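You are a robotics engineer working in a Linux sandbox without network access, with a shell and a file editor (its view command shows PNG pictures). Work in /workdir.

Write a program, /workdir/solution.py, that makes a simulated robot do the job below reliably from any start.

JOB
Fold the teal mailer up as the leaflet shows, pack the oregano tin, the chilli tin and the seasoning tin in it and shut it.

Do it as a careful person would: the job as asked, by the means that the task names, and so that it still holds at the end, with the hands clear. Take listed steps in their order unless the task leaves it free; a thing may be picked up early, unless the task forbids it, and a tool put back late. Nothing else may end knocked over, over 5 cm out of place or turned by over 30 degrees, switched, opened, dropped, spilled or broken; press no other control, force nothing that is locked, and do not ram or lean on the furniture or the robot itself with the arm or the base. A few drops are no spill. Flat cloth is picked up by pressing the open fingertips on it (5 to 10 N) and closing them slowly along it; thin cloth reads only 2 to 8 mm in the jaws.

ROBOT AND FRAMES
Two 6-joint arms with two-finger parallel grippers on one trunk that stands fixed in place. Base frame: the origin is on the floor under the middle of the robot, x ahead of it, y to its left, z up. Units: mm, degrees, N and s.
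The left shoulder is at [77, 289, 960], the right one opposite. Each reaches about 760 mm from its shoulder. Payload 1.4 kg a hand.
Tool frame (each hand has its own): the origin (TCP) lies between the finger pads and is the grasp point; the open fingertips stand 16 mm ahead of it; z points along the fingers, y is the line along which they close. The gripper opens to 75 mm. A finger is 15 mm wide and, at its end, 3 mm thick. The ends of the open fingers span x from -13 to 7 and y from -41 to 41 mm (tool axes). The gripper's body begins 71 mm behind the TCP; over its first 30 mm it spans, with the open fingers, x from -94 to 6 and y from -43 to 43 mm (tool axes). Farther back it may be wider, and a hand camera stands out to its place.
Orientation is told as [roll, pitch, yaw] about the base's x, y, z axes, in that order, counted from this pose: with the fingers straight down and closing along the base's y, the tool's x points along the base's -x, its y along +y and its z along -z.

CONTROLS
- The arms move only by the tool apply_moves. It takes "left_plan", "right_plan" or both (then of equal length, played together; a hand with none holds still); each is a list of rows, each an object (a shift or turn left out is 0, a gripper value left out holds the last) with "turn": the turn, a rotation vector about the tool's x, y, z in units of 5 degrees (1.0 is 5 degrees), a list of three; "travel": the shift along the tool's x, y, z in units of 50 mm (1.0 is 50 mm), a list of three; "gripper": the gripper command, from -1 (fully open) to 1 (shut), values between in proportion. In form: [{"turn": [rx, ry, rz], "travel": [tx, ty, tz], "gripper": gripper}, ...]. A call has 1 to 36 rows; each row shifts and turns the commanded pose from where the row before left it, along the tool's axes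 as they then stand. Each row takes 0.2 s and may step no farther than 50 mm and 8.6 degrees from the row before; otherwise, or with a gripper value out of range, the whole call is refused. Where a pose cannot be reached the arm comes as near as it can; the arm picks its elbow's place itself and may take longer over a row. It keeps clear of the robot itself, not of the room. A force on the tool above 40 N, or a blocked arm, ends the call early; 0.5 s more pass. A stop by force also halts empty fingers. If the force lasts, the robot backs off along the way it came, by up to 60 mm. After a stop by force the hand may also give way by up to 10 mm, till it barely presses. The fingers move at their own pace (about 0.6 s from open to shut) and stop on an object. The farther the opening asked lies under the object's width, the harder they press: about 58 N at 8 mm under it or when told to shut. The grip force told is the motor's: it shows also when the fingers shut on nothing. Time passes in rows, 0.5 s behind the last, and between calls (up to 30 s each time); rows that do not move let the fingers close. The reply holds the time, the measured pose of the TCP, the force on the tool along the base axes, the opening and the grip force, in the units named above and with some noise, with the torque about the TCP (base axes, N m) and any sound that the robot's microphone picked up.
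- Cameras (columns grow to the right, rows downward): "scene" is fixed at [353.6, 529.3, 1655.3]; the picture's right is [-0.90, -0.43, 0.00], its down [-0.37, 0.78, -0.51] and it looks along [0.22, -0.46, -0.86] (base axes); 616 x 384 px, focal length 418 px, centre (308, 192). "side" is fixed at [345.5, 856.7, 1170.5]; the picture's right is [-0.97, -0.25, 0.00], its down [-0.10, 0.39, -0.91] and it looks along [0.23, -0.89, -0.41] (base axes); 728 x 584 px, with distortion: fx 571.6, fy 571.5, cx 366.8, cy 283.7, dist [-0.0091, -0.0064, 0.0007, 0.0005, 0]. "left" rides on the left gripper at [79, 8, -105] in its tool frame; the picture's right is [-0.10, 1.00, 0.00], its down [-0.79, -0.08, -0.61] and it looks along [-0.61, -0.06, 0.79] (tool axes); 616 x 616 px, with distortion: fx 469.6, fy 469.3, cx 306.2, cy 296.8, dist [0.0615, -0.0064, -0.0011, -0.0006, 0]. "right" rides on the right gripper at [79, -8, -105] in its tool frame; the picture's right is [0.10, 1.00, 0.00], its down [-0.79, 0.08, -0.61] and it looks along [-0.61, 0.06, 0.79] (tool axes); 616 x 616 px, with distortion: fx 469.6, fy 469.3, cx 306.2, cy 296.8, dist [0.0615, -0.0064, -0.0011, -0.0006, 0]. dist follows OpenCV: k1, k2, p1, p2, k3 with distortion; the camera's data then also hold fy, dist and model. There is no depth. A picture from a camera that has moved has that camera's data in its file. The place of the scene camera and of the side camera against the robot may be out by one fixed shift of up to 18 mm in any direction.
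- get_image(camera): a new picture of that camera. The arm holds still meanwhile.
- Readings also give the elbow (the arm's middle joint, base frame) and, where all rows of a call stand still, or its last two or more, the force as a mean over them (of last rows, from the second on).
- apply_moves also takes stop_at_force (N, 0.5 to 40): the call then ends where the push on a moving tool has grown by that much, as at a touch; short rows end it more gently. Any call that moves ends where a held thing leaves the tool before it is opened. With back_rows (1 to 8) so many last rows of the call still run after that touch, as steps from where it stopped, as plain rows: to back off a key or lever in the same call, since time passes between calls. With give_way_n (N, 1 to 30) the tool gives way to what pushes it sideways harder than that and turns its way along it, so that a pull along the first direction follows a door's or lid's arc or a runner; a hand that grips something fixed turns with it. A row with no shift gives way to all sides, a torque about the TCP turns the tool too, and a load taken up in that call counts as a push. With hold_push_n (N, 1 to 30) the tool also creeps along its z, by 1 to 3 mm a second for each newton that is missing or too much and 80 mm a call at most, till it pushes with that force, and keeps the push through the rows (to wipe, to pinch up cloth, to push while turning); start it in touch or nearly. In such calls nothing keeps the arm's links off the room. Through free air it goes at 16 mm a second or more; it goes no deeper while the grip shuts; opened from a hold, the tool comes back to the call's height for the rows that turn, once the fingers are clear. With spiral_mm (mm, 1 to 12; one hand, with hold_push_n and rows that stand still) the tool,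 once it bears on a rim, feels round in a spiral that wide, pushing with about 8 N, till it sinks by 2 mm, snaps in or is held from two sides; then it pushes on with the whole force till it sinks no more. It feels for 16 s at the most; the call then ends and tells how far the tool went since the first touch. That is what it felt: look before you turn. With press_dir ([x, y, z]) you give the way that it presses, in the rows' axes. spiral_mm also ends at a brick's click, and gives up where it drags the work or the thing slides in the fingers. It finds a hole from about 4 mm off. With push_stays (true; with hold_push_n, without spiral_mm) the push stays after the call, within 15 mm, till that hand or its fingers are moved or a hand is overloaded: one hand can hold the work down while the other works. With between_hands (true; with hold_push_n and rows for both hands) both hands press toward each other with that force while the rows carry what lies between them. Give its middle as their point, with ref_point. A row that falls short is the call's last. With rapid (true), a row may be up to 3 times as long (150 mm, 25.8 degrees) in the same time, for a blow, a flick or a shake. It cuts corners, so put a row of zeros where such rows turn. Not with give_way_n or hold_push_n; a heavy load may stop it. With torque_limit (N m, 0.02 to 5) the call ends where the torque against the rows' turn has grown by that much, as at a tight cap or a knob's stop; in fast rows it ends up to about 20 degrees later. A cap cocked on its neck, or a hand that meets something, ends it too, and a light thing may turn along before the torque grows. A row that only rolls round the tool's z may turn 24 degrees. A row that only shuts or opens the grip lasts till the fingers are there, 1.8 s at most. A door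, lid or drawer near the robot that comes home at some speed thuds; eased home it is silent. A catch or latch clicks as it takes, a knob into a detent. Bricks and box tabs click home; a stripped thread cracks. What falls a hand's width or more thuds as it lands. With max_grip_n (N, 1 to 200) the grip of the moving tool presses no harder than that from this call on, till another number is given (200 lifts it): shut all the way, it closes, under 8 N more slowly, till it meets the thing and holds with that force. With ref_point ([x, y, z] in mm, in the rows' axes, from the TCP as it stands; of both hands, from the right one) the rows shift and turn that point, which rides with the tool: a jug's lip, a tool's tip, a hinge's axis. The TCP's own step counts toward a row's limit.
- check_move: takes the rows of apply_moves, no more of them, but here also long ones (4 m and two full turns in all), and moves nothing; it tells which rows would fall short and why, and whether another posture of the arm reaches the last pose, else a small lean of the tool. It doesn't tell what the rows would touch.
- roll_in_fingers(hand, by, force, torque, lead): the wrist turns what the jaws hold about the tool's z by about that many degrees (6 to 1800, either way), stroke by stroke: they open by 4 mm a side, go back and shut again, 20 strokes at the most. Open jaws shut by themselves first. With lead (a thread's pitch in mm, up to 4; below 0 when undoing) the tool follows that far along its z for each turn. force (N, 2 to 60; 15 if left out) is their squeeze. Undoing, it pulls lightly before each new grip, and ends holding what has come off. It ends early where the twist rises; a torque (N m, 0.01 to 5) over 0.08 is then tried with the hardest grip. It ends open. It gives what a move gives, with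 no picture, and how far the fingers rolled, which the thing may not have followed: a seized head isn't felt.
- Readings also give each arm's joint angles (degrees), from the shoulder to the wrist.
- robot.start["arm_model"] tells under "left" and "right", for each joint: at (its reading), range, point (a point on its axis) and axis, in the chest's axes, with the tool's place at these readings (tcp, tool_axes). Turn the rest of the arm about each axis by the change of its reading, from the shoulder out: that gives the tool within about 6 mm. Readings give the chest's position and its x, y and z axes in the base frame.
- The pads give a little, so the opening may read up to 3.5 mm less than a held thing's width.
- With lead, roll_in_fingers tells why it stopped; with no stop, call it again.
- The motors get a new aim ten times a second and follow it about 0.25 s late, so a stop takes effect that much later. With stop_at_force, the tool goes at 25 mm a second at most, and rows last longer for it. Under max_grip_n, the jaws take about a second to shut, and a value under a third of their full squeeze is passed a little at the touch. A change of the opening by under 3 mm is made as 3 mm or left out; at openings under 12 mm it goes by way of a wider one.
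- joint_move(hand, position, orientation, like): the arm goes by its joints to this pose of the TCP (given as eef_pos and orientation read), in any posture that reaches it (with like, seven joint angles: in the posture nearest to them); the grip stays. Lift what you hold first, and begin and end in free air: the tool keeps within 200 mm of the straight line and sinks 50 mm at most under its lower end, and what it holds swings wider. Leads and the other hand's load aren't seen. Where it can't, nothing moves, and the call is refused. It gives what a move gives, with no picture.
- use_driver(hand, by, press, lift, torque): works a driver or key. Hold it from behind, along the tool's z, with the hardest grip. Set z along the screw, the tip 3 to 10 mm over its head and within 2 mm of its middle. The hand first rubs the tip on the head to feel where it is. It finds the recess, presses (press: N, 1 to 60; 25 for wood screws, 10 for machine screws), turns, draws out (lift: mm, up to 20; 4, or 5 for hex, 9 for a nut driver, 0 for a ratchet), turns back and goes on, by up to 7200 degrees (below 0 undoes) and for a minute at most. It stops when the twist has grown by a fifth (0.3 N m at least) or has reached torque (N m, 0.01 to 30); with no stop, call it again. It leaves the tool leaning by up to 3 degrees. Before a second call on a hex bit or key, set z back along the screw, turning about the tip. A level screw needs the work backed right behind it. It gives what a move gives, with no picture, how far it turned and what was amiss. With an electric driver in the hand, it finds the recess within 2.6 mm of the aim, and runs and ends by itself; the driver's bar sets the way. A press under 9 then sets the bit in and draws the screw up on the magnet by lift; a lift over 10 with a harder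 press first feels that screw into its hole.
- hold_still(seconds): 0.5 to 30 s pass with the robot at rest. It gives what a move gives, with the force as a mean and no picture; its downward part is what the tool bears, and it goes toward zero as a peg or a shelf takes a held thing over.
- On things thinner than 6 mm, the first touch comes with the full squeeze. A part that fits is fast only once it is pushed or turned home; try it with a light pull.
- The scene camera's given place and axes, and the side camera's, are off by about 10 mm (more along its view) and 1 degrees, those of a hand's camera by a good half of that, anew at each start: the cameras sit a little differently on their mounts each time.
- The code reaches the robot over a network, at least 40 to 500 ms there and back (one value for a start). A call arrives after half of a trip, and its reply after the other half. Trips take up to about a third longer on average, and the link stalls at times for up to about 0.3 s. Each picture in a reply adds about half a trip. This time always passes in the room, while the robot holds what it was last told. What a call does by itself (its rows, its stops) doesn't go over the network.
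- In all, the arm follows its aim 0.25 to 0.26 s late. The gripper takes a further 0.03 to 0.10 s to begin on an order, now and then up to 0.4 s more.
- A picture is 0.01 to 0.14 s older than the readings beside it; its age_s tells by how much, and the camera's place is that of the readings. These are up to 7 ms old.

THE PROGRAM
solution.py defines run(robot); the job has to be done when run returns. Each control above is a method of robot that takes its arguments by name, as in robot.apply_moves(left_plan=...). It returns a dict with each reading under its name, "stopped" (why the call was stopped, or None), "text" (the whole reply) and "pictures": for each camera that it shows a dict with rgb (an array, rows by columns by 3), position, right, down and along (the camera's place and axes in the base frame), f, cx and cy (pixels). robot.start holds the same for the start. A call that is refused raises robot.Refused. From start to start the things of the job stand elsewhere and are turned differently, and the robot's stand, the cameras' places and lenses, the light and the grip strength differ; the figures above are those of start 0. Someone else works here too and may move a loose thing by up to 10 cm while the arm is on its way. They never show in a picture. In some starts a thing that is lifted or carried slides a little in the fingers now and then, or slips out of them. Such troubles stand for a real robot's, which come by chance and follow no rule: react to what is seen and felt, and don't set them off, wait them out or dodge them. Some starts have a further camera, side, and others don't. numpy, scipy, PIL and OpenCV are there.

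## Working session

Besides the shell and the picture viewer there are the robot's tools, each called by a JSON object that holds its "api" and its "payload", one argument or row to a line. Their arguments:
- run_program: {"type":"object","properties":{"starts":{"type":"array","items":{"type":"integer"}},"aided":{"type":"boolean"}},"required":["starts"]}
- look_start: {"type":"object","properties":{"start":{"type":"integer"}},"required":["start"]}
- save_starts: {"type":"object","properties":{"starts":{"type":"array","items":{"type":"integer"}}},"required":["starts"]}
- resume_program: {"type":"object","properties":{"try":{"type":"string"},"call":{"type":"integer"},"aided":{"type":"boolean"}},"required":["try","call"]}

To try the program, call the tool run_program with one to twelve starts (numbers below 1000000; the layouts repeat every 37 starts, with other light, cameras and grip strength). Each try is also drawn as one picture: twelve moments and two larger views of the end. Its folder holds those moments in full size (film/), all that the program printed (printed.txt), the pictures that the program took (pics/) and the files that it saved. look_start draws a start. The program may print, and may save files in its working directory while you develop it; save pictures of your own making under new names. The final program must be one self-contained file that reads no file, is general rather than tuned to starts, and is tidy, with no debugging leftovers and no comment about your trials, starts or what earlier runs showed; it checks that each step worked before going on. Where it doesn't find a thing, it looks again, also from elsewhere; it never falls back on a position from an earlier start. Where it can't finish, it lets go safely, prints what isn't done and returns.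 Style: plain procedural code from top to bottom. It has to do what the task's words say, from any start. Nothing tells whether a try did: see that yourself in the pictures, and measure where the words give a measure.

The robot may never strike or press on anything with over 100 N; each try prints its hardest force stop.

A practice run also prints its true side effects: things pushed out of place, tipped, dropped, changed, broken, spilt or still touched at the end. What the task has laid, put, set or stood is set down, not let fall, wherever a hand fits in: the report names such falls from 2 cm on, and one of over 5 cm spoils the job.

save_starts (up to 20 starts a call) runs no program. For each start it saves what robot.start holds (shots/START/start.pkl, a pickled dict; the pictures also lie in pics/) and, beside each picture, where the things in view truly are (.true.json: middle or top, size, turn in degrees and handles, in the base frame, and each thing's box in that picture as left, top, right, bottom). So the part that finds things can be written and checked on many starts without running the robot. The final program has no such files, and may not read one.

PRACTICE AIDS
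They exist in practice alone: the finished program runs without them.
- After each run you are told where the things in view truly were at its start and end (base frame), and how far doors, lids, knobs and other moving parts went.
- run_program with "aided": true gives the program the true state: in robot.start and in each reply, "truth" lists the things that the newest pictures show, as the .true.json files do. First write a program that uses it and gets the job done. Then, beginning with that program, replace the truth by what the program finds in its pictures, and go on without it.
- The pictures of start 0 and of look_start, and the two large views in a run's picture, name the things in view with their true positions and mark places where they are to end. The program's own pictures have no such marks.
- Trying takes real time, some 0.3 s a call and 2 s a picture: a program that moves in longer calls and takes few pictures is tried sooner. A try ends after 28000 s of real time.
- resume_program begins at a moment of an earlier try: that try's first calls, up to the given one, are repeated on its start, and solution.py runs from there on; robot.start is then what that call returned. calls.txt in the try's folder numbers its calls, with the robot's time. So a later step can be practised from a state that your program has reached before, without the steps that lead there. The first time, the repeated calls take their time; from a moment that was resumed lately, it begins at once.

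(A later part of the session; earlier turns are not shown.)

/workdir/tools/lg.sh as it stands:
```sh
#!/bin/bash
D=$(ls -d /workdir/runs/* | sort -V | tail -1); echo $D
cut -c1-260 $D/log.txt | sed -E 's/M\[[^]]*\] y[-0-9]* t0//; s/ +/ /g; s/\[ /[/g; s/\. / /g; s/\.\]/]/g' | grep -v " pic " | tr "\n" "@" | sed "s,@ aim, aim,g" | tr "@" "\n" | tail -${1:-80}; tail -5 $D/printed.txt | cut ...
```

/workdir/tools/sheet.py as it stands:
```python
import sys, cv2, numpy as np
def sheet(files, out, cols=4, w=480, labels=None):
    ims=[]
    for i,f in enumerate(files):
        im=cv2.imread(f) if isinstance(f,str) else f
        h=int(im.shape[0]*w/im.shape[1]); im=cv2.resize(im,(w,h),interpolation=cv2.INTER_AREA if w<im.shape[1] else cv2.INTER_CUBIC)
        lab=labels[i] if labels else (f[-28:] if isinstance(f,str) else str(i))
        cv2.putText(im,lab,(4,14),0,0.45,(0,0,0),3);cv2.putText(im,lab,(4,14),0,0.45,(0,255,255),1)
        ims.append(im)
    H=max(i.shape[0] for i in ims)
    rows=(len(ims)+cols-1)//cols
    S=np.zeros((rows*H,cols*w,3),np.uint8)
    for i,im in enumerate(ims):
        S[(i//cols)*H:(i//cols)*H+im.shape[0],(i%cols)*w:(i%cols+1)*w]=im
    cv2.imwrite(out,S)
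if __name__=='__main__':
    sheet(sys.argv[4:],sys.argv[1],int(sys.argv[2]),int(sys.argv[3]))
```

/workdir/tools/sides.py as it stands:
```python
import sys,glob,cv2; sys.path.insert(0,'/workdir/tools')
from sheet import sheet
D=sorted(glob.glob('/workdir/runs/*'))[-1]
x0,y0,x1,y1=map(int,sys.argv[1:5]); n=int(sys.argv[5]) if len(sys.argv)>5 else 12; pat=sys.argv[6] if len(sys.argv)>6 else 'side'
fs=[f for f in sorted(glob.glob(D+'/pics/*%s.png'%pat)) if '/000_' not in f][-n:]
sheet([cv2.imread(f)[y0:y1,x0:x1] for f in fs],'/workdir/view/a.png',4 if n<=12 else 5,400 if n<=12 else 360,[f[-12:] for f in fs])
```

{"api": "resume_program", "payload": {
  "try": "runs/043_start12",
  "call": 441,
  "aided": true
}}

```text
start 12: the program ran to its end; ended at 918 s after 35 calls; force stops 0; side effects: none; picture: runs/044_start12/film.png
truly, at the start (base frame, mm): teal mailer middle [379.0, 58.0, 741.0], turned -66.0 degrees; oregano tin middle [316.0, -319.0, 753.0], turned -66.0 degrees; teal mailer inside top [383.0, 60.0, 743.0], turned -66.0 degrees; chilli tin middle [390.0, -296.0, 753.0], turned -83.0 degrees; seasoning tin middle [465.0, -273.0, 753.0], turned -69.0 degrees; teal mailer front wall middle [297.0, 21.0, 741.0], turned to 0.0 degrees (shut 90.0, open 0.0); teal mailer left front ear middle [248.0, 132.0, 741.0], turned to -0.0 degrees (shut 90.0, open 0.0); teal mailer left outer wall middle [326.0, 177.0, 741.0], turned to -0.0 degrees (shut 90.0, open 0.0); teal mailer right front ear middle [348.0, -89.0, 741.0], turned to -0.0 degrees (shut 90.0, open 0.0); teal mailer left wall top middle [312.0, 209.0, 741.0], turned to 0.0 degrees (shut 90.0, open 0.0); narrow packing tray middle [390.0, -296.0, 745.0], turned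 -73.0 degrees; teal mailer right outer wall middle [433.0, -60.0, 741.0], turned to -0.0 degrees (shut 90.0, open 0.0); teal mailer back wall middle [462.0, 96.0, 741.0], turned to -0.0 degrees (shut 90.0, open 0.0); teal mailer left inner wall middle [297.0, 240.0, 741.0], turned to 0.0 degrees (shut 90.0, open 0.0); teal mailer left back ear middle [411.0, 206.0, 741.0], turned to 0.0 degrees (shut 90.0, open 0.0); teal mailer right wall top middle [447.0, -92.0, 741.0], turned to 0.0 degrees (shut 90.0, open 0.0)
truly, at the end (base frame, mm): teal mailer middle [306.0, 54.0, 741.0], turned -65.0 degrees; oregano tin middle [316.0, -319.0, 753.0], turned -66.0 degrees; chilli tin middle [390.0, -296.0, 753.0], turned -83.0 degrees; seasoning tin middle [465.0, -273.0, 753.0], turned -69.0 degrees; teal mailer lid middle [359.0, 78.0, 862.0], turned to 1.0 degrees (shut 90.0, open 0.0); teal mailer tuck flap middle [337.0, 68.0, 935.0], turned to 53.1 degrees (shut 90.0, open 0.0); teal mailer right lid wing middle [377.0, -16.0, 862.0], turned to 73.9 degrees (shut 90.0, open 0.0); teal mailer left lid wing middle [299.0, 155.0, 862.0], turned to 69.8 degrees (shut 90.0, open 0.0); teal mailer back wall middle [360.0, 79.0, 773.0], turned to 90.2 degrees (shut 90.0, open 0.0); teal mailer right back ear middle [376.0, -19.0, 772.0], turned to 89.5 degrees (shut 90.0, open 0.0); teal mailer right wall top middle [346.0, -32.0, 805.0], turned to 83.9 degrees (shut 90.0, open 0.0); teal mailer left wall top middle [266.0, 140.0, 805.0], turned to 84.4 degrees (shut 90.0, open 0.0); teal mailer right inner wall middle [345.0, -29.0, 774.0], turned to 95.5 degrees (shut 90.0, open 0.0); teal mailer right outer wall middle [348.0, -35.0, 773.0], turned to 89.6 degrees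 (shut 90.0, open 0.0); teal mailer left inner wall middle [268.0, 137.0, 774.0], turned to 94.9 degrees (shut 90.0, open 0.0); teal mailer left outer wall middle [265.0, 143.0, 773.0], turned to 89.6 degrees (shut 90.0, open 0.0)
truly, parts that move: teal mailer front wall turns from 90 (shut) to 0 (open) degrees: 0 at the start, 0 to 89.6 on the way, 89.6 at the end; teal mailer left front ear turns from 90 (shut) to 0 (open) degrees: -0 at the start, -0 to 90 on the way, 89.5 at the end; teal mailer left outer wall turns from 90 (shut) to 0 (open) degrees: -0 at the start, -0 to 90.4 on the way, 89.6 at the end; teal mailer right front ear turns from 90 (shut) to 0 (open) degrees: -0 at the start, -0 to -0 on the way, -0 at the end; teal mailer left wall top turns from 90 (shut) to 0 (open) degrees: 0 at the start, 0 to 84.4 on the way, 84.4 at the end; teal mailer right outer wall turns from 90 (shut) to 0 (open) degrees: -0 at the start, -0 to 90.4 on the way, 89.6 at the end; teal mailer back wall turns from 90 (shut) to 0 (open) degrees: -0 at the start, -0 to 91.2 on the way, 90.2 at the end; teal mailer left inner wall turns from 90 (shut) to 0 (open) degrees: 0 at the start, 0 to 99.6 on the way, 94.9 at the end
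```

```bash
cd /workdir && tools/lg.sh 200 | sed -E 's/(be|fe|in|out|top)[RL][=~][-0-9]* //g' | cut -c1-230; python3 tools/sides.py 200 120 520 380 9
```

```text
/workdir/runs/044_start12
make_way left 0 [420 100 -95] 13.0
#442 t859 R[95.6 -23.8 39.8] F[0 1 -2] w9 | back=90 front=90 lid=-7 tuck=58 wL=77 wR=78 
#443 t861 R[78.8 -54.9 42.7] F[4 -5 -0] w9 | M[431 88 743] y-95 t1 back=90 front=90 lid=-7 tuck=58 wL~77 wR=78 
#444 t863 R[97.9 -24.2 38.2] F[1 -1 7] w9 | back=90 front=90 lid=-7 tuck=58 wL~77 wR=78 
#445 t865 R[96.7 -21.8 36.9] F[2 -1 10] w9 | back=90 front=90 lid=-7 tuck=58 wL~77 wR=78 
#446 t867 L[-34.2 73.2 233 ] F[1 3 3] w0 | back=90 front=90 lid=-7 tuck=58 wL=77 wR=78 
#447 t868 L[-35.6 49.3 198.2] F[0 6 2] w0 R[97.6 -22.6 36.7] F[2 1 11] w9 | back=90 front=90 lid=-3 tuck=59 wL=77 wR=78  aim [-32 48.7 200.7] f 0.7 lag -2.4 [3.5 -0.7 2.3]
#448 t869 L[-30.7 41.5 191.3] F[1 4 2] w0 R[97.5 -22.9 36.7] F[2 0 9] w9 | back=90 front=90 lid=3 tuck=59 wL=77 wR=78  aim [-32 39.2 195.6] f 1.8 lag -3.9 [-1.5 -2.8 3.7]
#449 t871 L[-32.2 29.9 183.6] F[1 6 3] w0 R[97.4 -23 36.6] F[2 2 10] w9 | back=91 front=90 lid=11 tuck=60 wL=77 wR=78  aim [-32 31 189.5] f 2.9 lag -4.7 [-0.1 0.4 4.8]
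#450 t872 L[-31 30.5 180.6] F[-0 3 3] w0 R[97.3 -23.1 36.5] F[0 1 10] w9 | back=91 front=90 lid=13 tuck=60 wL=77 wR=78  aim [-32 24.3 182.5] f 3.6 lag -1.9 [-1.4 -7.1 0.5]
#451 t873 L[-32.3 31.9 179.5] F[-1 3 5] w0 R[96.9 -23.4 36.8] F[0 2 9] w9 | back=91 front=90 lid=13 tuck=59 wL=77 wR=78  aim [-32 19.2 175.1] f 4.8 lag 2.7 [-0.3 -14.1 -6.3]
#453 t876 R[96.2 -21.4 39.3] F[1 -0 1] w9 | back=91 front=90 lid=14 tuck=58 wL=77 wR=78 
#454 t878 R[106 -29.6 100.3] F[-3 2 -3] w34 | back=91 front=90 lid=13 tuck=25 wL=77 wR=78 
#455 t880 R[151.9 105.1 169.9] F[0 -13 0] w0 | back=91 front~90 lid=13 tuck=44 wL=77 wR=78 
#456 t883 R[35 85.5 98.8] F[-0 3 1] w0 | back=91 front=90 lid=14 tuck=44 wL=77 wR=78 
STATE m call 457
#458 t884 L[-43.5 -8.2 138.9] F[-1 1 0] w0 R[34.4 56.3 90.4] F[-4 8 -3] w0 | back=91 front~90 lid=4 tuck=45 wL=77 wR=78  aim [-32 2.6 166.5] f 7.4 lag -20.7 [10.9 9.9 25.9]
#459 t886 L[-38.3 -9 142.5] F[-0 8 1] w0 R[34.6 46 87.3] F[-2 3 -1] w0 | back=91 front~90 lid=4 tuck=45 wL=77 wR=78  aim [-32 -10.5 156.6] f 6.9 lag -12.1 [5.9 -1.7 13.1]
#460 t887 L[-35.2 -11.2 140.8] F[3 6 1] w0 R[35.8 26.3 78.2] F[-3 6 -1] w0 | back=91 front~90 lid=4 tuck=45 wL=77 wR=78  aim [-32 -22 145.2] f 6.3 lag -9.9 [3 -10.2 4.1]
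#461 t888 L[-29.1 -15.7 136.3] F[0 3 1] w0 R[39.2 9.7 68.6] F[-0 3 -1] w0 | back=91 front~90 lid=5 tuck=46 wL=77 wR=78  aim [-32 -31.7 132.3] f 5.8 lag -9.6 [-2.8 -14.9 -3.5]
#462 t890 L[-27.1 -18.2 130.1] F[-1 2 3] w0 R[44.1 -6.1 56.7] F[-4 5 -1] w0 | back=91 front~90 lid=8 tuck=49 wL=77 wR=78  aim [-32 -38.8 118.1] f 5.4 lag -12.0 [-4.5 -19.2 -10.9]
#464 t891 L[-32.2 -10.7 131.8] F[-1 0 1] w0 R[48.4 -8.6 48.7] F[3 -2 1] w0 | back=91 front~90 lid=6 tuck=55 wL=77 wR=78  aim [-32 -43.1 105.1] f 9.4 lag -18.9 [1 -29.6 -24 ]
#465 t893 L[-26.9 -9.3 130.5] F[-1 -0 4] w0 R[51.8 -6.8 44.5] F[-3 6 -2] w0 | back=91 front~90 lid=8 tuck=57 wL=77 wR=78  aim [-32 -46.8 94.2] f 8.5 lag -24.2 [-4.2 -34.8 -33.4]
#466 t894 L[-26 -14.9 115 ] F[-3 -3 4] w0 R[55.2 -12 38.5] F[3 -3 0] w0 | back=91 front~90 lid=11 tuck=56 wL=72 wR=78  aim [-32 -49 84.9] f 7.6 lag -25.2 [-4.9 -31.2 -27 ]
#467 t895 L[-27.2 -23.9 100.2] F[2 3 -1] w0 R[55.7 -12.2 37.2] F[-0 2 1] w0 | back=91 front~90 lid=10 tuck=56 wL=66 wR=79  aim [-32 -52 75.7] f 6.2 lag -22.5 [-3.7 -25.4 -21.6]
STATE n call 468
#469 t898 L[-33.6 -18.1 131.3] F[-3 -7 -2] w0 R[71.6 -39.2 17.6] F[-0 1 4] w0 | M[289 81 751] y-77 t6 back=90 front~90 lid=8 tuck=50 wL=64 wR=71 
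#471 t901 L[-51 -74 53.3] F[-4 -4 18] w0 R[69.6 -17.6 12.3] F[4 -6 5] w0 | back=90 front~90 lid=18 tuck~50 wL=65 wR=71 
#474 t917 L[-31.9 -35.4 137 ] F[4 5 -1] w0 R[32.3 23.9 129.3] F[1 -2 -3] w0 | back=90 front~90 tuck=53 wL=70 wR=74 
STATE z call 476
```

View /workdir/view/a.png

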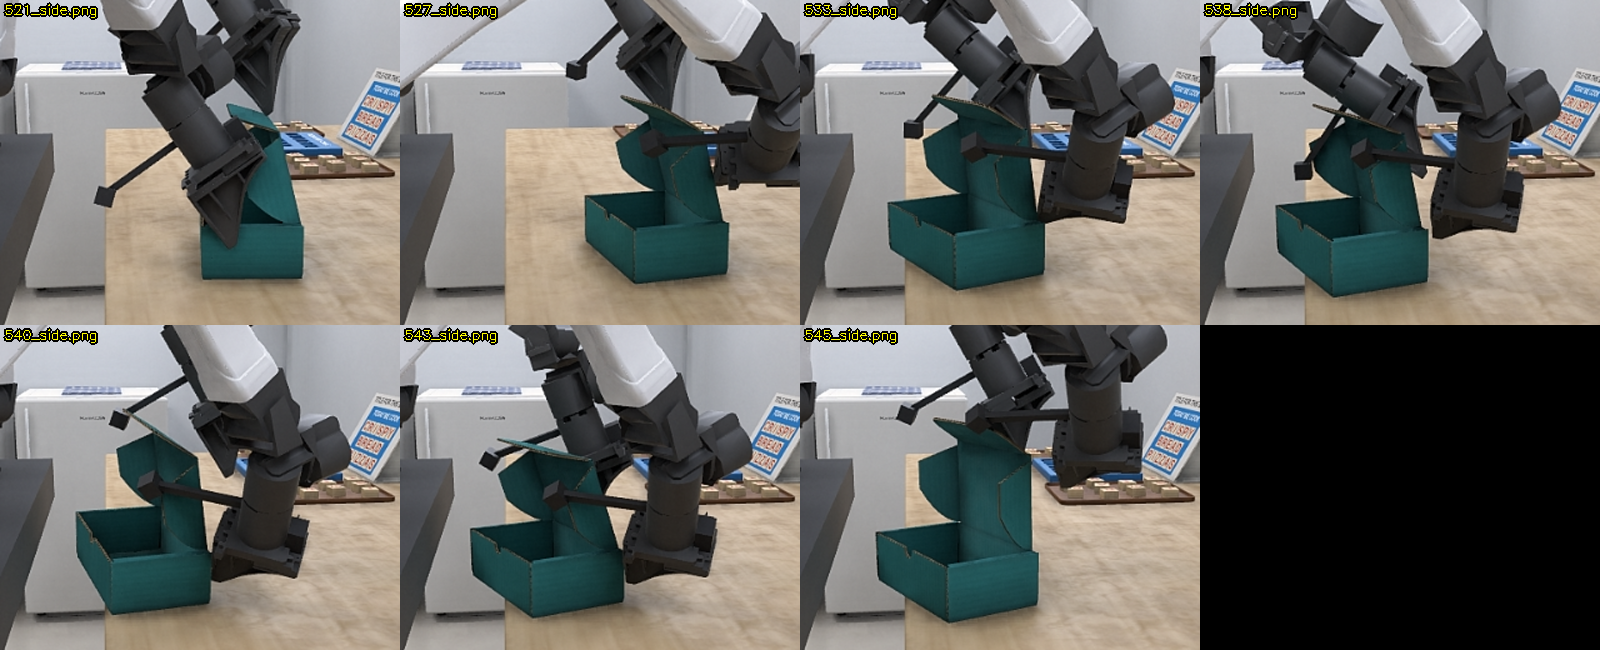

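```bash
cd /workdir; ls; wc -l src/*.py
```

```text
__pycache__
an
exp
pics
runs
shots
solution.py
src
start0
tools
view
  170 src/a_base.py
  248 src/b_vision.py
  298 src/c_motion.py
  115 src/d_place.py
  117 src/e_fold.py
  177 src/f_sides.py
  119 src/h_lid.py
   87 src/x_debug.py
 1331 total
```

```bash
cd /workdir; cat src/a_base.py src/b_vision.py
```

```text
"""Folds a roll-end mailer from its flat blank, packs three tins into it and shuts it.

Lengths are in mm and angles in degrees.  The mailer's frame has its origin on the table under the middle of the
floor, X to the right side wall and Y to the lid.
"""
import cv2
import numpy as np
from scipy.ndimage import map_coordinates
from scipy.optimize import least_squares

HANDS = ('left', 'right')
SIDE = {'left': 1, 'right': -1}
OTHER = {'left': 'right', 'right': 'left'}
OPEN, SHUT = -1., 1.
S = {}


class GiveUp(Exception):
    """A step did not work and cannot be repeated."""


# ---------------------------------------------------------------- geometry

def A(*values):
    return np.array(values, float)


X, Y, Z = np.eye(3)


def unit(v):
    return np.array(v, float) / np.linalg.norm(v, axis=-1, keepdims=True)


def sin(angle):
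    return np.sin(np.radians(angle))


def cos(angle):
    return np.cos(np.radians(angle))


def atan(y, x):
    return np.degrees(np.arctan2(y, x))


def wrap(angle):
    return (angle + 180) % 360 - 180


def turn(vector):
    """The rotation matrix of a rotation vector."""
    return cv2.Rodrigues(np.radians(np.array(vector, float)))[0]


def turn_of(R):
    """The rotation vector of a rotation matrix."""
    axis = A(R[2, 1] - R[1, 2], R[0, 2] - R[2, 0], R[1, 0] - R[0, 1]) / 2
    size = np.linalg.norm(axis)
    return axis / max(size, 1e-12) * atan(size, (np.trace(R) - 1) / 2)


def Rx(angle):
    return turn([angle, 0, 0])


def Ry(angle):
    return turn([0, angle, 0])


def Rz(angle):
    return turn([0, 0, angle])


def tool_axes(fingers, camera):
    """The tool's axes with the fingers pointing one way and the camera as far as can be toward another."""
    z = unit(fingers)
    x = unit(camera - z * (camera * z).sum(-1, keepdims=True))
    return np.stack([x, np.cross(z, x), z], -1)


def lean(toward, angle):
    """Straight down, tipped by an angle toward a level direction."""
    return -Z * cos(angle) + unit(toward) * sin(angle)


# ---------------------------------------------------------------- the arms

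JOINT_RANGE = np.array([[-148, 173], [-88, 118], [2, 175], [-88, 88], [2, 178], [-118, 118]], float)
FLANGE = np.array([[0., 0, 1], [0, 1, 0], [-1, 0, 0]])
WRIST_TO_TCP = A(44, 0, 166.3)
TIP = A(.5, 0, 16)
STIFFNESS = A(80, 80, 80, 12, 15, 15)
MASSES = A(1.4, 1., .45, .4, .7)
# What may be off in an arm: its joints' zeros, gains and sag, its foot's shift and tilt, its camera's shift and tilt.
ERROR_MEAN = np.r_[np.zeros(12), 0, .04, .08, .5, .5, .1, np.zeros(12)]
ERROR_SIZE = np.r_[.4, .6, .6, 3, 2, 2, [.012] * 6, .01, .05, .1, .4, .6, .2, 25, 25, 15, .6, .8, 4, 9, 7, 9, .7, .7, .7]


def shoulder(hand):
    return A(60, 300 * SIDE[hand], 960)


def forward(hand, q):
    """The TCP's pose at these joint angles, and a point and the axis of each joint."""
    s = SIDE[hand]
    R = Rz(-s * q[0])
    points = [shoulder(hand), shoulder(hand) + 20 * R[:, 0]]
    for angle, link in ((q[1], (0, 0, 264)), (q[2] - 90, (245, 0, 60)), (q[3], (74, 0, 0))):
        R = R @ Ry(angle)
        points.append(points[-1] + R @ link)
    T = R @ Rz(s * (q[4] - 90)) @ Rx(-s * q[5]) @ FLANGE
    axes = [-s * Z, R[:, 1], R[:, 1], R[:, 1], s * R[:, 2], -s * T[:, 2]]
    return points[-1] + T @ WRIST_TO_TCP, T, np.array(points + points[-1:]), np.array(axes)


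def inverse(hand, p, R):
    """The joint angles of TCP poses, and how far they stay from the arm's limits."""
    s = SIDE[hand]
    w, U = p - R @ WRIST_TO_TCP - shoulder(hand), R @ FLANGE.T
    pan = atan(w[..., 1], w[..., 0])
    ahead = cos(pan) * U[..., 0, 0] + sin(pan) * U[..., 1, 0]
    across = cos(pan)[..., None] * U[..., 1, :] - sin(pan)[..., None] * U[..., 0, :]
    acos = lambda c: np.degrees(np.arccos(np.clip(c, -1, 1)))
    yaw, pitch, roll = 90 - acos(across[..., 0]), atan(-U[..., 2, 0], ahead), atan(-across[..., 2], across[..., 1])
    out, up = np.hypot(w[..., 0], w[..., 1]) - 20 - 74 * cos(pitch), w[..., 2] + 74 * sin(pitch)
    upper, fore, span = 264., np.hypot(245, 60), np.hypot(out, up)
    lift = atan(out, up) - acos((upper ** 2 + span ** 2 - fore ** 2) / (2 * upper * span))
    elbow = acos((span ** 2 - upper ** 2 - fore ** 2) / (2 * upper * fore)) + atan(60, 245)
    q = np.stack([-s * pan, lift, elbow, pitch - lift - elbow + 90, 90 + s * yaw, -s * roll], -1)
    return q, np.minimum(np.minimum(q - JOINT_RANGE[:, 0], JOINT_RANGE[:, 1] - q).min(-1), (upper + fore - span) / 2)


def posture(hand, p, R):
    """The joint angles of a TCP pose and the torques that gravity puts on the joints there."""
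    q = inverse(hand, p, R)[0]
    _, T, points, axes = forward(hand, q)
    centres = np.array([(points[1] + points[2]) / 2, (points[2] + points[3]) / 2, points[3], points[4], points[4] + T @ (5, 0, 60)])
    moments = [MASSES[k:] @ (centres[k:] - point) for k, point in zip((0, 0, 1, 2, 4, 4), points)]
    return q, np.cross(axes, moments)[:, 2] * 9.81e-3


def erring_pose(hand, q, torques, error):
    """Where an arm with these errors truly holds its TCP."""
    p, R = forward(hand, q + error[:6] + error[6:12] * (q - (30, 30, 100, 30, 90, 0)) - error[12:18] * torques)[:2]
    tilt = turn(error[21:24])
    return shoulder(hand) + error[18:21] + tilt @ (p - shoulder(hand)), tilt @ R


def true_pose(hand, p, R):
    """Where the TCP truly is when it reads p and R."""
    q, torques = posture(hand, p, R)
    p0, R0 = forward(hand, q)[:2]
    p1, R1 = erring_pose(hand, q, torques, S['error'][hand])
    return p + p1 - p0, R1 @ R0.T @ R


def reading_for(hand, p, R):
    """What the TCP has to read in order to be at p and R."""
    aim, axes = p, R
    for _ in range(3):
        got, got_axes = true_pose(hand, aim, axes)
        aim, axes = aim + p - got, R @ got_axes.T @ axes
    return aim, axes


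def reading(hand, reply=None):
    reply = reply or S['reply']
    roll, pitch, yaw = reply[hand + '_orientation']
    return A(*reply[hand + '_eef_pos']), Rz(yaw) @ Ry(pitch) @ Rx(roll) @ np.diag([-1., 1, -1])


# ---------------------------------------------------------------- the mailer and how it is seen

CARD = 2.9
TABLE = 740.

def mirrored(half):
    return half + [(-x, y) for x, y in reversed(half)]

# name: (parent, a point of the crease, crease axis, outline), in the flat blank's own frame
PANELS = {
    'floor': (None, (0, 59), (-1, 0), [(98.3, -59), (98.3, 59), (-98.3, 59), (-98.3, -59)]),
    'front': ('floor', (0, -59), (-1, 0), mirrored([(4, -111.8), (8, -114.5), (11, -122), (95.6, -122), (95.6, -59)])),
    'back': ('floor', (0, 59), (1, 0), mirrored([(95.6, 59), (95.6, 122)])),
    'lid': ('back', (0, 122), (1, 0), mirrored([(87, 122), (87, 236.2)])),
    'tuck': ('lid', (0, 236.2), (1, 0), mirrored([(82, 236.2), (82, 272), (79.5, 282), (72, 289.5), (62, 292)])),
}
for _side, _s in (('R', 1), ('L', -1)):
    for _name, _parent, _x, _outline in (
            ('front ear', 'front', 95, [(95, -120), (125, -118), (150, -104), (150, -64), (148, -62), (95, -62)]),
            ('back ear', 'back', 95, [(95, 62), (148, 62), (150, 64), (150, 104), (125, 118), (95, 120)]),
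            ('outer', 'floor', 98.3, [(98.3, -60.5), (161.4, -60.5), (161.4, 60.5), (98.3, 60.5)]),
            ('top', 'outer ' + _side, 161.4, [(161.4, -56.5), (168, -56.5), (168, 56.5), (161.4, 56.5)]),
            ('inner', 'top ' + _side, 168, [(168, -56.3), (229.5, -53.5), (229.5, 53.5), (168, 56.3)]),
            ('wing', 'lid', 87, [(87, 124), (100, 127.5), (110, 133), (120, 142), (130, 155), (140.5, 173),
                                 (140.5, 210.5), (87, 229)])):
        PANELS[_name + ' ' + _side] = (_parent, (_s * _x, 0), (0, -_s), [(_s * x, y) for x, y in _outline][::_s])
SLOTS = [[(x - 2.2, y - 12), (x - 2.2, y + 12), (x + 2.2, y + 12), (x + 2.2, y - 12)]
         for x in (-91.7, 91.7) for y in (-31, 31)]


def edge_samples(name, spacing=5.):
    """Points along a panel's rim, their outward normals, and whether the rim is cut there or a crease."""
    creases = [(A(*v[1]), A(*v[2])) for k, v in PANELS.items() if v[0] and name in (k, v[0])]
    others = [np.float32(v[3]) for k, v in PANELS.items() if k == PANELS[name][0] or v[0] == name]
    points, normals, cut = [], [], []
    for loop in [PANELS[name][3]] + (SLOTS if name == 'floor' else []):
        for a, b in zip(np.array(loop, float), np.roll(np.array(loop, float), -1, 0)):
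            count = max(1, int(np.linalg.norm(b - a) / spacing))
            normal = unit([b[1] - a[1], a[0] - b[0]])
            for k in range(count):
                p = a + (b - a) * (k + .5) / count
                points.append([*p, 0])
                normals.append([*normal, 0])
                cut.append(all(cv2.pointPolygonTest(o, tuple(p + .4 * normal), False) < 0 for o in others))
    return np.array(points), np.array(normals), np.array(cut)


EDGES = {name: edge_samples(name) for name in PANELS}


def panel_poses(angles):
    """Each panel's turn and shift, from its middle plane in the flat blank to the mailer's frame."""
    poses = {None: (np.eye(3), A(0, 0, CARD / 2))}
    for name, (parent, point, axis, _) in PANELS.items():
        R, t = poses[parent]
        fold = turn(A(*axis, 0) * angles.get(name, 0.))
        poses[name] = (R @ fold, t + R @ (A(*point, 0) - fold @ A(*point, 0)))
    del poses[None]
    return poses


def pixels(pic, P):
    """Pixels of points given in the camera's axes."""
    z = np.maximum(P[..., 2], 1.)
    x, y = P[..., 0] / z, P[..., 1] / z
    k1, k2, p1, p2, k3 = pic.get('dist', np.zeros(5))
    r2 = np.minimum(x * x + y * y, 2.)
    d = 1 + r2 * (k1 + r2 * (k2 + r2 * k3))
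    u = x * d + 2 * p1 * x * y + p2 * (r2 + 2 * x * x)
    v = y * d + 2 * p2 * x * y + p1 * (r2 + 2 * y * y)
    return np.stack([pic['f'] * u + pic['cx'], pic.get('fy', pic['f']) * v + pic['cy']], -1)


def rays(pic, uv):
    """Directions of pixels in the camera's axes."""
    K = np.array([[pic['f'], 0, pic['cx']], [0, pic.get('fy', pic['f']), pic['cy']], [0, 0, 1]])
    xy = cv2.undistortPoints(np.array(uv, float).reshape(-1, 1, 2), K, np.array(pic.get('dist', np.zeros(5)), float))
    return np.c_[xy.reshape(-1, 2), np.ones(len(xy))]


def camera_pose(pic):
    u, _, v = np.linalg.svd(np.array([pic['right'], pic['down'], pic['along']], float).T)
    return A(*pic['position']), u @ v


def colours(pic):
    """Adds to a picture how teal each pixel is, and masks of the card and of the robot's dark parts."""
    if 'teal' not in pic:
        rgb = cv2.GaussianBlur(np.array(pic['rgb'], np.float32), (0, 0), .7)
        r, g, b = rgb[..., 0], rgb[..., 1], rgb[..., 2]
        pic['teal'] = np.minimum(g, b * 1.15) - r
        pic['light'] = g
        pic['card'] = (pic['teal'] > .27 * g + 3) & (b < 1.45 * g)
        grey = (rgb.max(2) - rgb.min(2) < .3 * g + 8) & ~pic['card']
        dark = grey & (g < .6 * np.percentile(g, 85))
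        pic['robot'] = cv2.morphologyEx(dark.astype(np.uint8), cv2.MORPH_OPEN, np.ones((7, 7), np.uint8))
    return pic


def first_hit(poses, eye, points):
    """For the rays from the eye through the points: how far along (1 is the point) they first meet card, and which panel."""
    best, which = np.full(len(points), np.inf), np.full(len(points), -1)
    for index, (name, (R, t)) in enumerate(poses.items()):
        e, d = (eye - t) @ R, (points - eye) @ R
        s = (np.sign(e[2]) * CARD / 2 - e[2]) / np.where(abs(d[:, 2]) < 1e-9, 1e-9, d[:, 2])
        x, y = e[0] + s * d[:, 0], e[1] + s * d[:, 1]
        inside = np.zeros(len(points), bool)
        outline = PANELS[name][3]
        for (x0, y0), (x1, y1) in zip(outline, outline[1:] + outline[:1]):
            if y0 != y1:
                inside ^= ((y0 > y) != (y1 > y)) & (x < x0 + (y - y0) * (x1 - x0) / (y1 - y0))
        hit = inside & (s > 0) & (s < best)
        best[hit], which[hit] = s[hit], index
    return best, which


def visible_edges(pic, eye, axes, angles):
    """Rim points of the faces that the camera sees, and where they and their outward normals fall in the picture."""
    poses = panel_poses(angles)
    local, index, world, out, cut, facing = [], [], [], [], [], []
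    for k, (name, (R, t)) in enumerate(poses.items()):
        p, n, c = EDGES[name]
        side = np.sign((eye - t) @ R[:, 2])
        p = p + A(0, 0, side * CARD / 2)
        w = p @ R.T + t
        local.append(p), index.append(np.full(len(p), k)), world.append(w), out.append(n @ R.T), cut.append(c)
        facing.append(abs((eye - w) @ R[:, 2]) / np.linalg.norm(eye - w, axis=1))
    local, index, world, out, cut, facing = map(np.concatenate, (local, index, world, out, cut, facing))
    along = np.cross(out, np.array([R[:, 2] for R, _ in poses.values()])[index])
    C = (world - eye) @ axes
    uv = pixels(pic, C)
    tangent = pixels(pic, C + along @ axes) - uv
    normal = tangent[:, ::-1] * (1, -1) / np.maximum(np.linalg.norm(tangent, axis=1, keepdims=True), 1e-6)
    normal *= np.sign(((pixels(pic, C + out @ axes) - uv) * normal).sum(1))[:, None]
    h, w = pic['rgb'].shape[:2]
    keep = (C[:, 2] > 30) & (facing > .12) & (uv > 4).all(1) & (uv < (w - 5, h - 5)).all(1)
    keep &= (abs(C[:, :2]) < 1.1 * C[:, 2:]).all(1) & (np.linalg.norm(tangent, axis=1) > .2 * pic['f'] / C[:, 2])
    local, index, world, out, cut, uv, normal, C = (a[keep] for a in (local, index, world, out, cut, uv, normal, C))
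    shift = (np.c_[normal, np.zeros(len(uv))] * C[:, 2:] / pic['f']) @ axes.T
    seen = (first_hit(poses, eye, world - 1.5 * shift)[1] == index) & (first_hit(poses, eye, world + 3 * shift)[0] > .97)
    behind = first_hit(poses, eye, world + (3 + 1.2 * CARD * pic['f'] / C[:, 2:]) * shift)[1] >= 0
    rim = ((eye - world) * out).sum(1) / np.linalg.norm(eye - world, axis=1) * CARD * pic['f'] / C[:, 2]
    use = seen & np.where(cut, ~behind | (rim > 1.), ~behind & (rim < 0))
    return {'local': local[use], 'index': index[use], 'uv': uv[use], 'normal': normal[use]}


def find_edges(pic, edges, reach):
    """For each rim point, how far along its normal the teal ends in the picture, and whether that was seen."""
    s = np.arange(-reach - 3, reach + 3.1, .5)
    at = edges['uv'][:, None] + s[None, :, None] * edges['normal'][:, None]
    take = lambda key, order: map_coordinates(pic[key], [at[..., 1], at[..., 0]], order=order, mode='nearest')
    teal, light, robot = take('teal', 1), take('light', 1), take('robot', 0)
    drop = teal[:, 4:-8] - teal[:, 8:-4]
    inner, level = teal[:, 1:-11], light[:, 1:-11]
    outer = np.minimum(teal[:, 9:-3], teal[:, 11:-1])
    good = (inner > .22 * level + 2) & (outer < .6 * inner) & (robot[:, 12:] == 0) & (robot[:, :-12] == 0) & (robot[:, 9:-3] == 0)
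    score = np.where(good, np.minimum(drop / np.maximum(inner, 1), .6) + .001 * drop, 0) * np.exp(-.5 * (s[6:-6] / reach) ** 2)
    k = score.argmax(1)
    rows = np.arange(len(k))
    found = score[rows, k] > .15
    window = np.clip(k[:, None] + 6 + np.arange(-5, 6), 0, len(s) - 1)
    profile = np.clip(teal[rows[:, None], window] / np.maximum(inner[rows, k], 1)[:, None], 0, 1)
    profile = np.minimum.accumulate(profile, axis=1)
    floor = profile[:, -1:]
    width = ((profile - floor) / np.maximum(1 - floor, .2)).sum(1)
    hidden = robot[:, len(s) // 2 - 6:len(s) // 2 + 7].any(1)
    return s[k + 6] + (width - 5.5) * .5, found, hidden


def fit_mailer(views, place, angles, free={}, slack=(8., 3.), reaches=(20, 12, 7, 4, 3)):
    """Fits the mailer's place, its free creases and a small error of each camera to the card's edges in the views.

    A view is a picture with the camera's place, its axes and how far they may be off.  free and slack tell how far
    each crease and the mailer's place and turn may be off.
    """
    names = list(free)
    shared = 3 + len(names)
    sigma = np.r_[slack[0], slack[0], slack[1], [free[n] for n in names], np.repeat([s for v in views for s in v[3]], 3)]

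    def folded(x):
        return {**angles, **{n: angles.get(n, 0.) + d for n, d in zip(names, x[3:])}}

    def camera(x, k):
        own, F = x[shared + 6 * k:][:6], Rz(place[2] + x[2])
        return F.T @ (views[k][1] + own[:3] - A(*(place[:2] + x[:2]), TABLE)), F.T @ turn(own[3:]) @ views[k][2]

    def project(x, edges):
        poses = list(panel_poses(folded(x)).values())
        turns, shifts = np.array([p[0] for p in poses]), np.array([p[1] for p in poses])
        along = []
        for k, e in enumerate(edges):
            eye, axes = camera(x, k)
            points = np.einsum('nij,nj->ni', turns[e['index']], e['local']) + shifts[e['index']]
            along.append((pixels(views[k][0], (points - eye) @ axes) * e['normal']).sum(1))
        return np.concatenate(along)

    x = np.zeros(len(sigma))
    for reach in reaches:
        edges = [visible_edges(colours(v[0]), *camera(x, k), folded(x)) for k, v in enumerate(views)]
        offset, found, hidden = map(np.concatenate, zip(*[find_edges(v[0], e, reach) for v, e in zip(views, edges)]))
        base = project(x, edges)
        J = np.array([(project(x + .02 * d, edges) - base) / .02 for d in np.eye(len(x))]).T
        step = np.zeros(len(x))
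        for scale in (.5, .35, .25, .2, .2):
            weight = found / (1 + ((offset - J @ step) / (scale * reach)) ** 2) ** 2 / (1.5 + .15 * reach) ** 2
            H = J.T @ (J * weight[:, None]) + np.diag(sigma ** -2.)
            step = np.linalg.solve(H, J.T @ (weight * offset) - x / sigma ** 2)
        x = x + step
    good = found & (abs(offset - J @ step) < 1.5)
    seen = good | ~hidden
    index = np.concatenate([e['index'] for e in edges])
    cov = np.linalg.inv(H)
    doubt = np.sqrt(np.diag(cov))
    return {'place': place + x[:3], 'angles': folded(x), 'cov': cov, 'place doubt': doubt[:3], 'doubt': dict(zip(names, doubt[3:])),
            'cameras': [(v[1] + x[shared + 6 * k:][:3], turn(x[shared + 6 * k + 3:][:3]) @ v[2]) for k, v in enumerate(views)],
            'good': int(good.sum()), 'seen': int(seen.sum()), 'score': good.sum() - .7 * (seen & ~good).sum(),
            'counts': {n: (int(good[index == k].sum()), int(seen[index == k].sum())) for k, n in enumerate(PANELS)}}


def top_view(pic, eye, axes, layer, centre, half, cell, height, fill=0.):
    """A layer of the picture laid out on a level plane: rows run along y, columns along x."""
    steps = np.arange(-half, half + cell / 2, cell)
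    x, y = np.meshgrid(centre[0] + steps, centre[1] + steps)
    C = (np.stack([x, y, np.full_like(x, height)], -1) - eye) @ axes
    uv = np.where((abs(C[..., :2]) < 1.1 * C[..., 2:]).all(-1)[..., None], pixels(pic, C), -9).astype(np.float32)
    return cv2.remap(np.float32(layer), uv[..., 0], uv[..., 1], cv2.INTER_LINEAR, borderValue=fill)


def match_blank(views, centre, reach, yaws, cell=5.):
    """The place and turn at which the flat blank's outline best covers the teal in the views."""
    half = int(320 / cell)
    evidence = 0
    for pic, eye, axes, _ in views:
        rgb = np.float32(colours(pic)['rgb'])
        layer = pic['card'] * 1. - (rgb[..., 0] > rgb[..., 2] * 1.08 + 3) - .15 * (~pic['card'] & (pic['robot'] == 0))
        evidence = evidence + top_view(pic, eye, axes, layer, centre, (half + int(reach / cell)) * cell, cell, TABLE + CARD)
    best = (-np.inf,)
    for yaw in yaws:
        shape = np.zeros((2 * half + 1,) * 2, np.uint8)
        for _, _, _, outline in PANELS.values():
            cv2.fillPoly(shape, [np.int32(np.round((np.array(outline) @ Rz(yaw)[:2, :2].T / cell + half) * 16))], 1, shift=4)
        ring = cv2.dilate(shape, np.ones((11, 11), np.uint8)) - shape
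        score = cv2.matchTemplate(evidence, np.float32(shape), cv2.TM_CCORR) - cv2.matchTemplate(np.maximum(evidence, -.3), np.float32(ring), cv2.TM_CCORR)
        row, col = np.unravel_index(score.argmax(), score.shape)
        best = max(best, (score.max() / shape.sum(), centre[0] + (col - int(reach / cell)) * cell, centre[1] + (row - int(reach / cell)) * cell, yaw))
    return best
```

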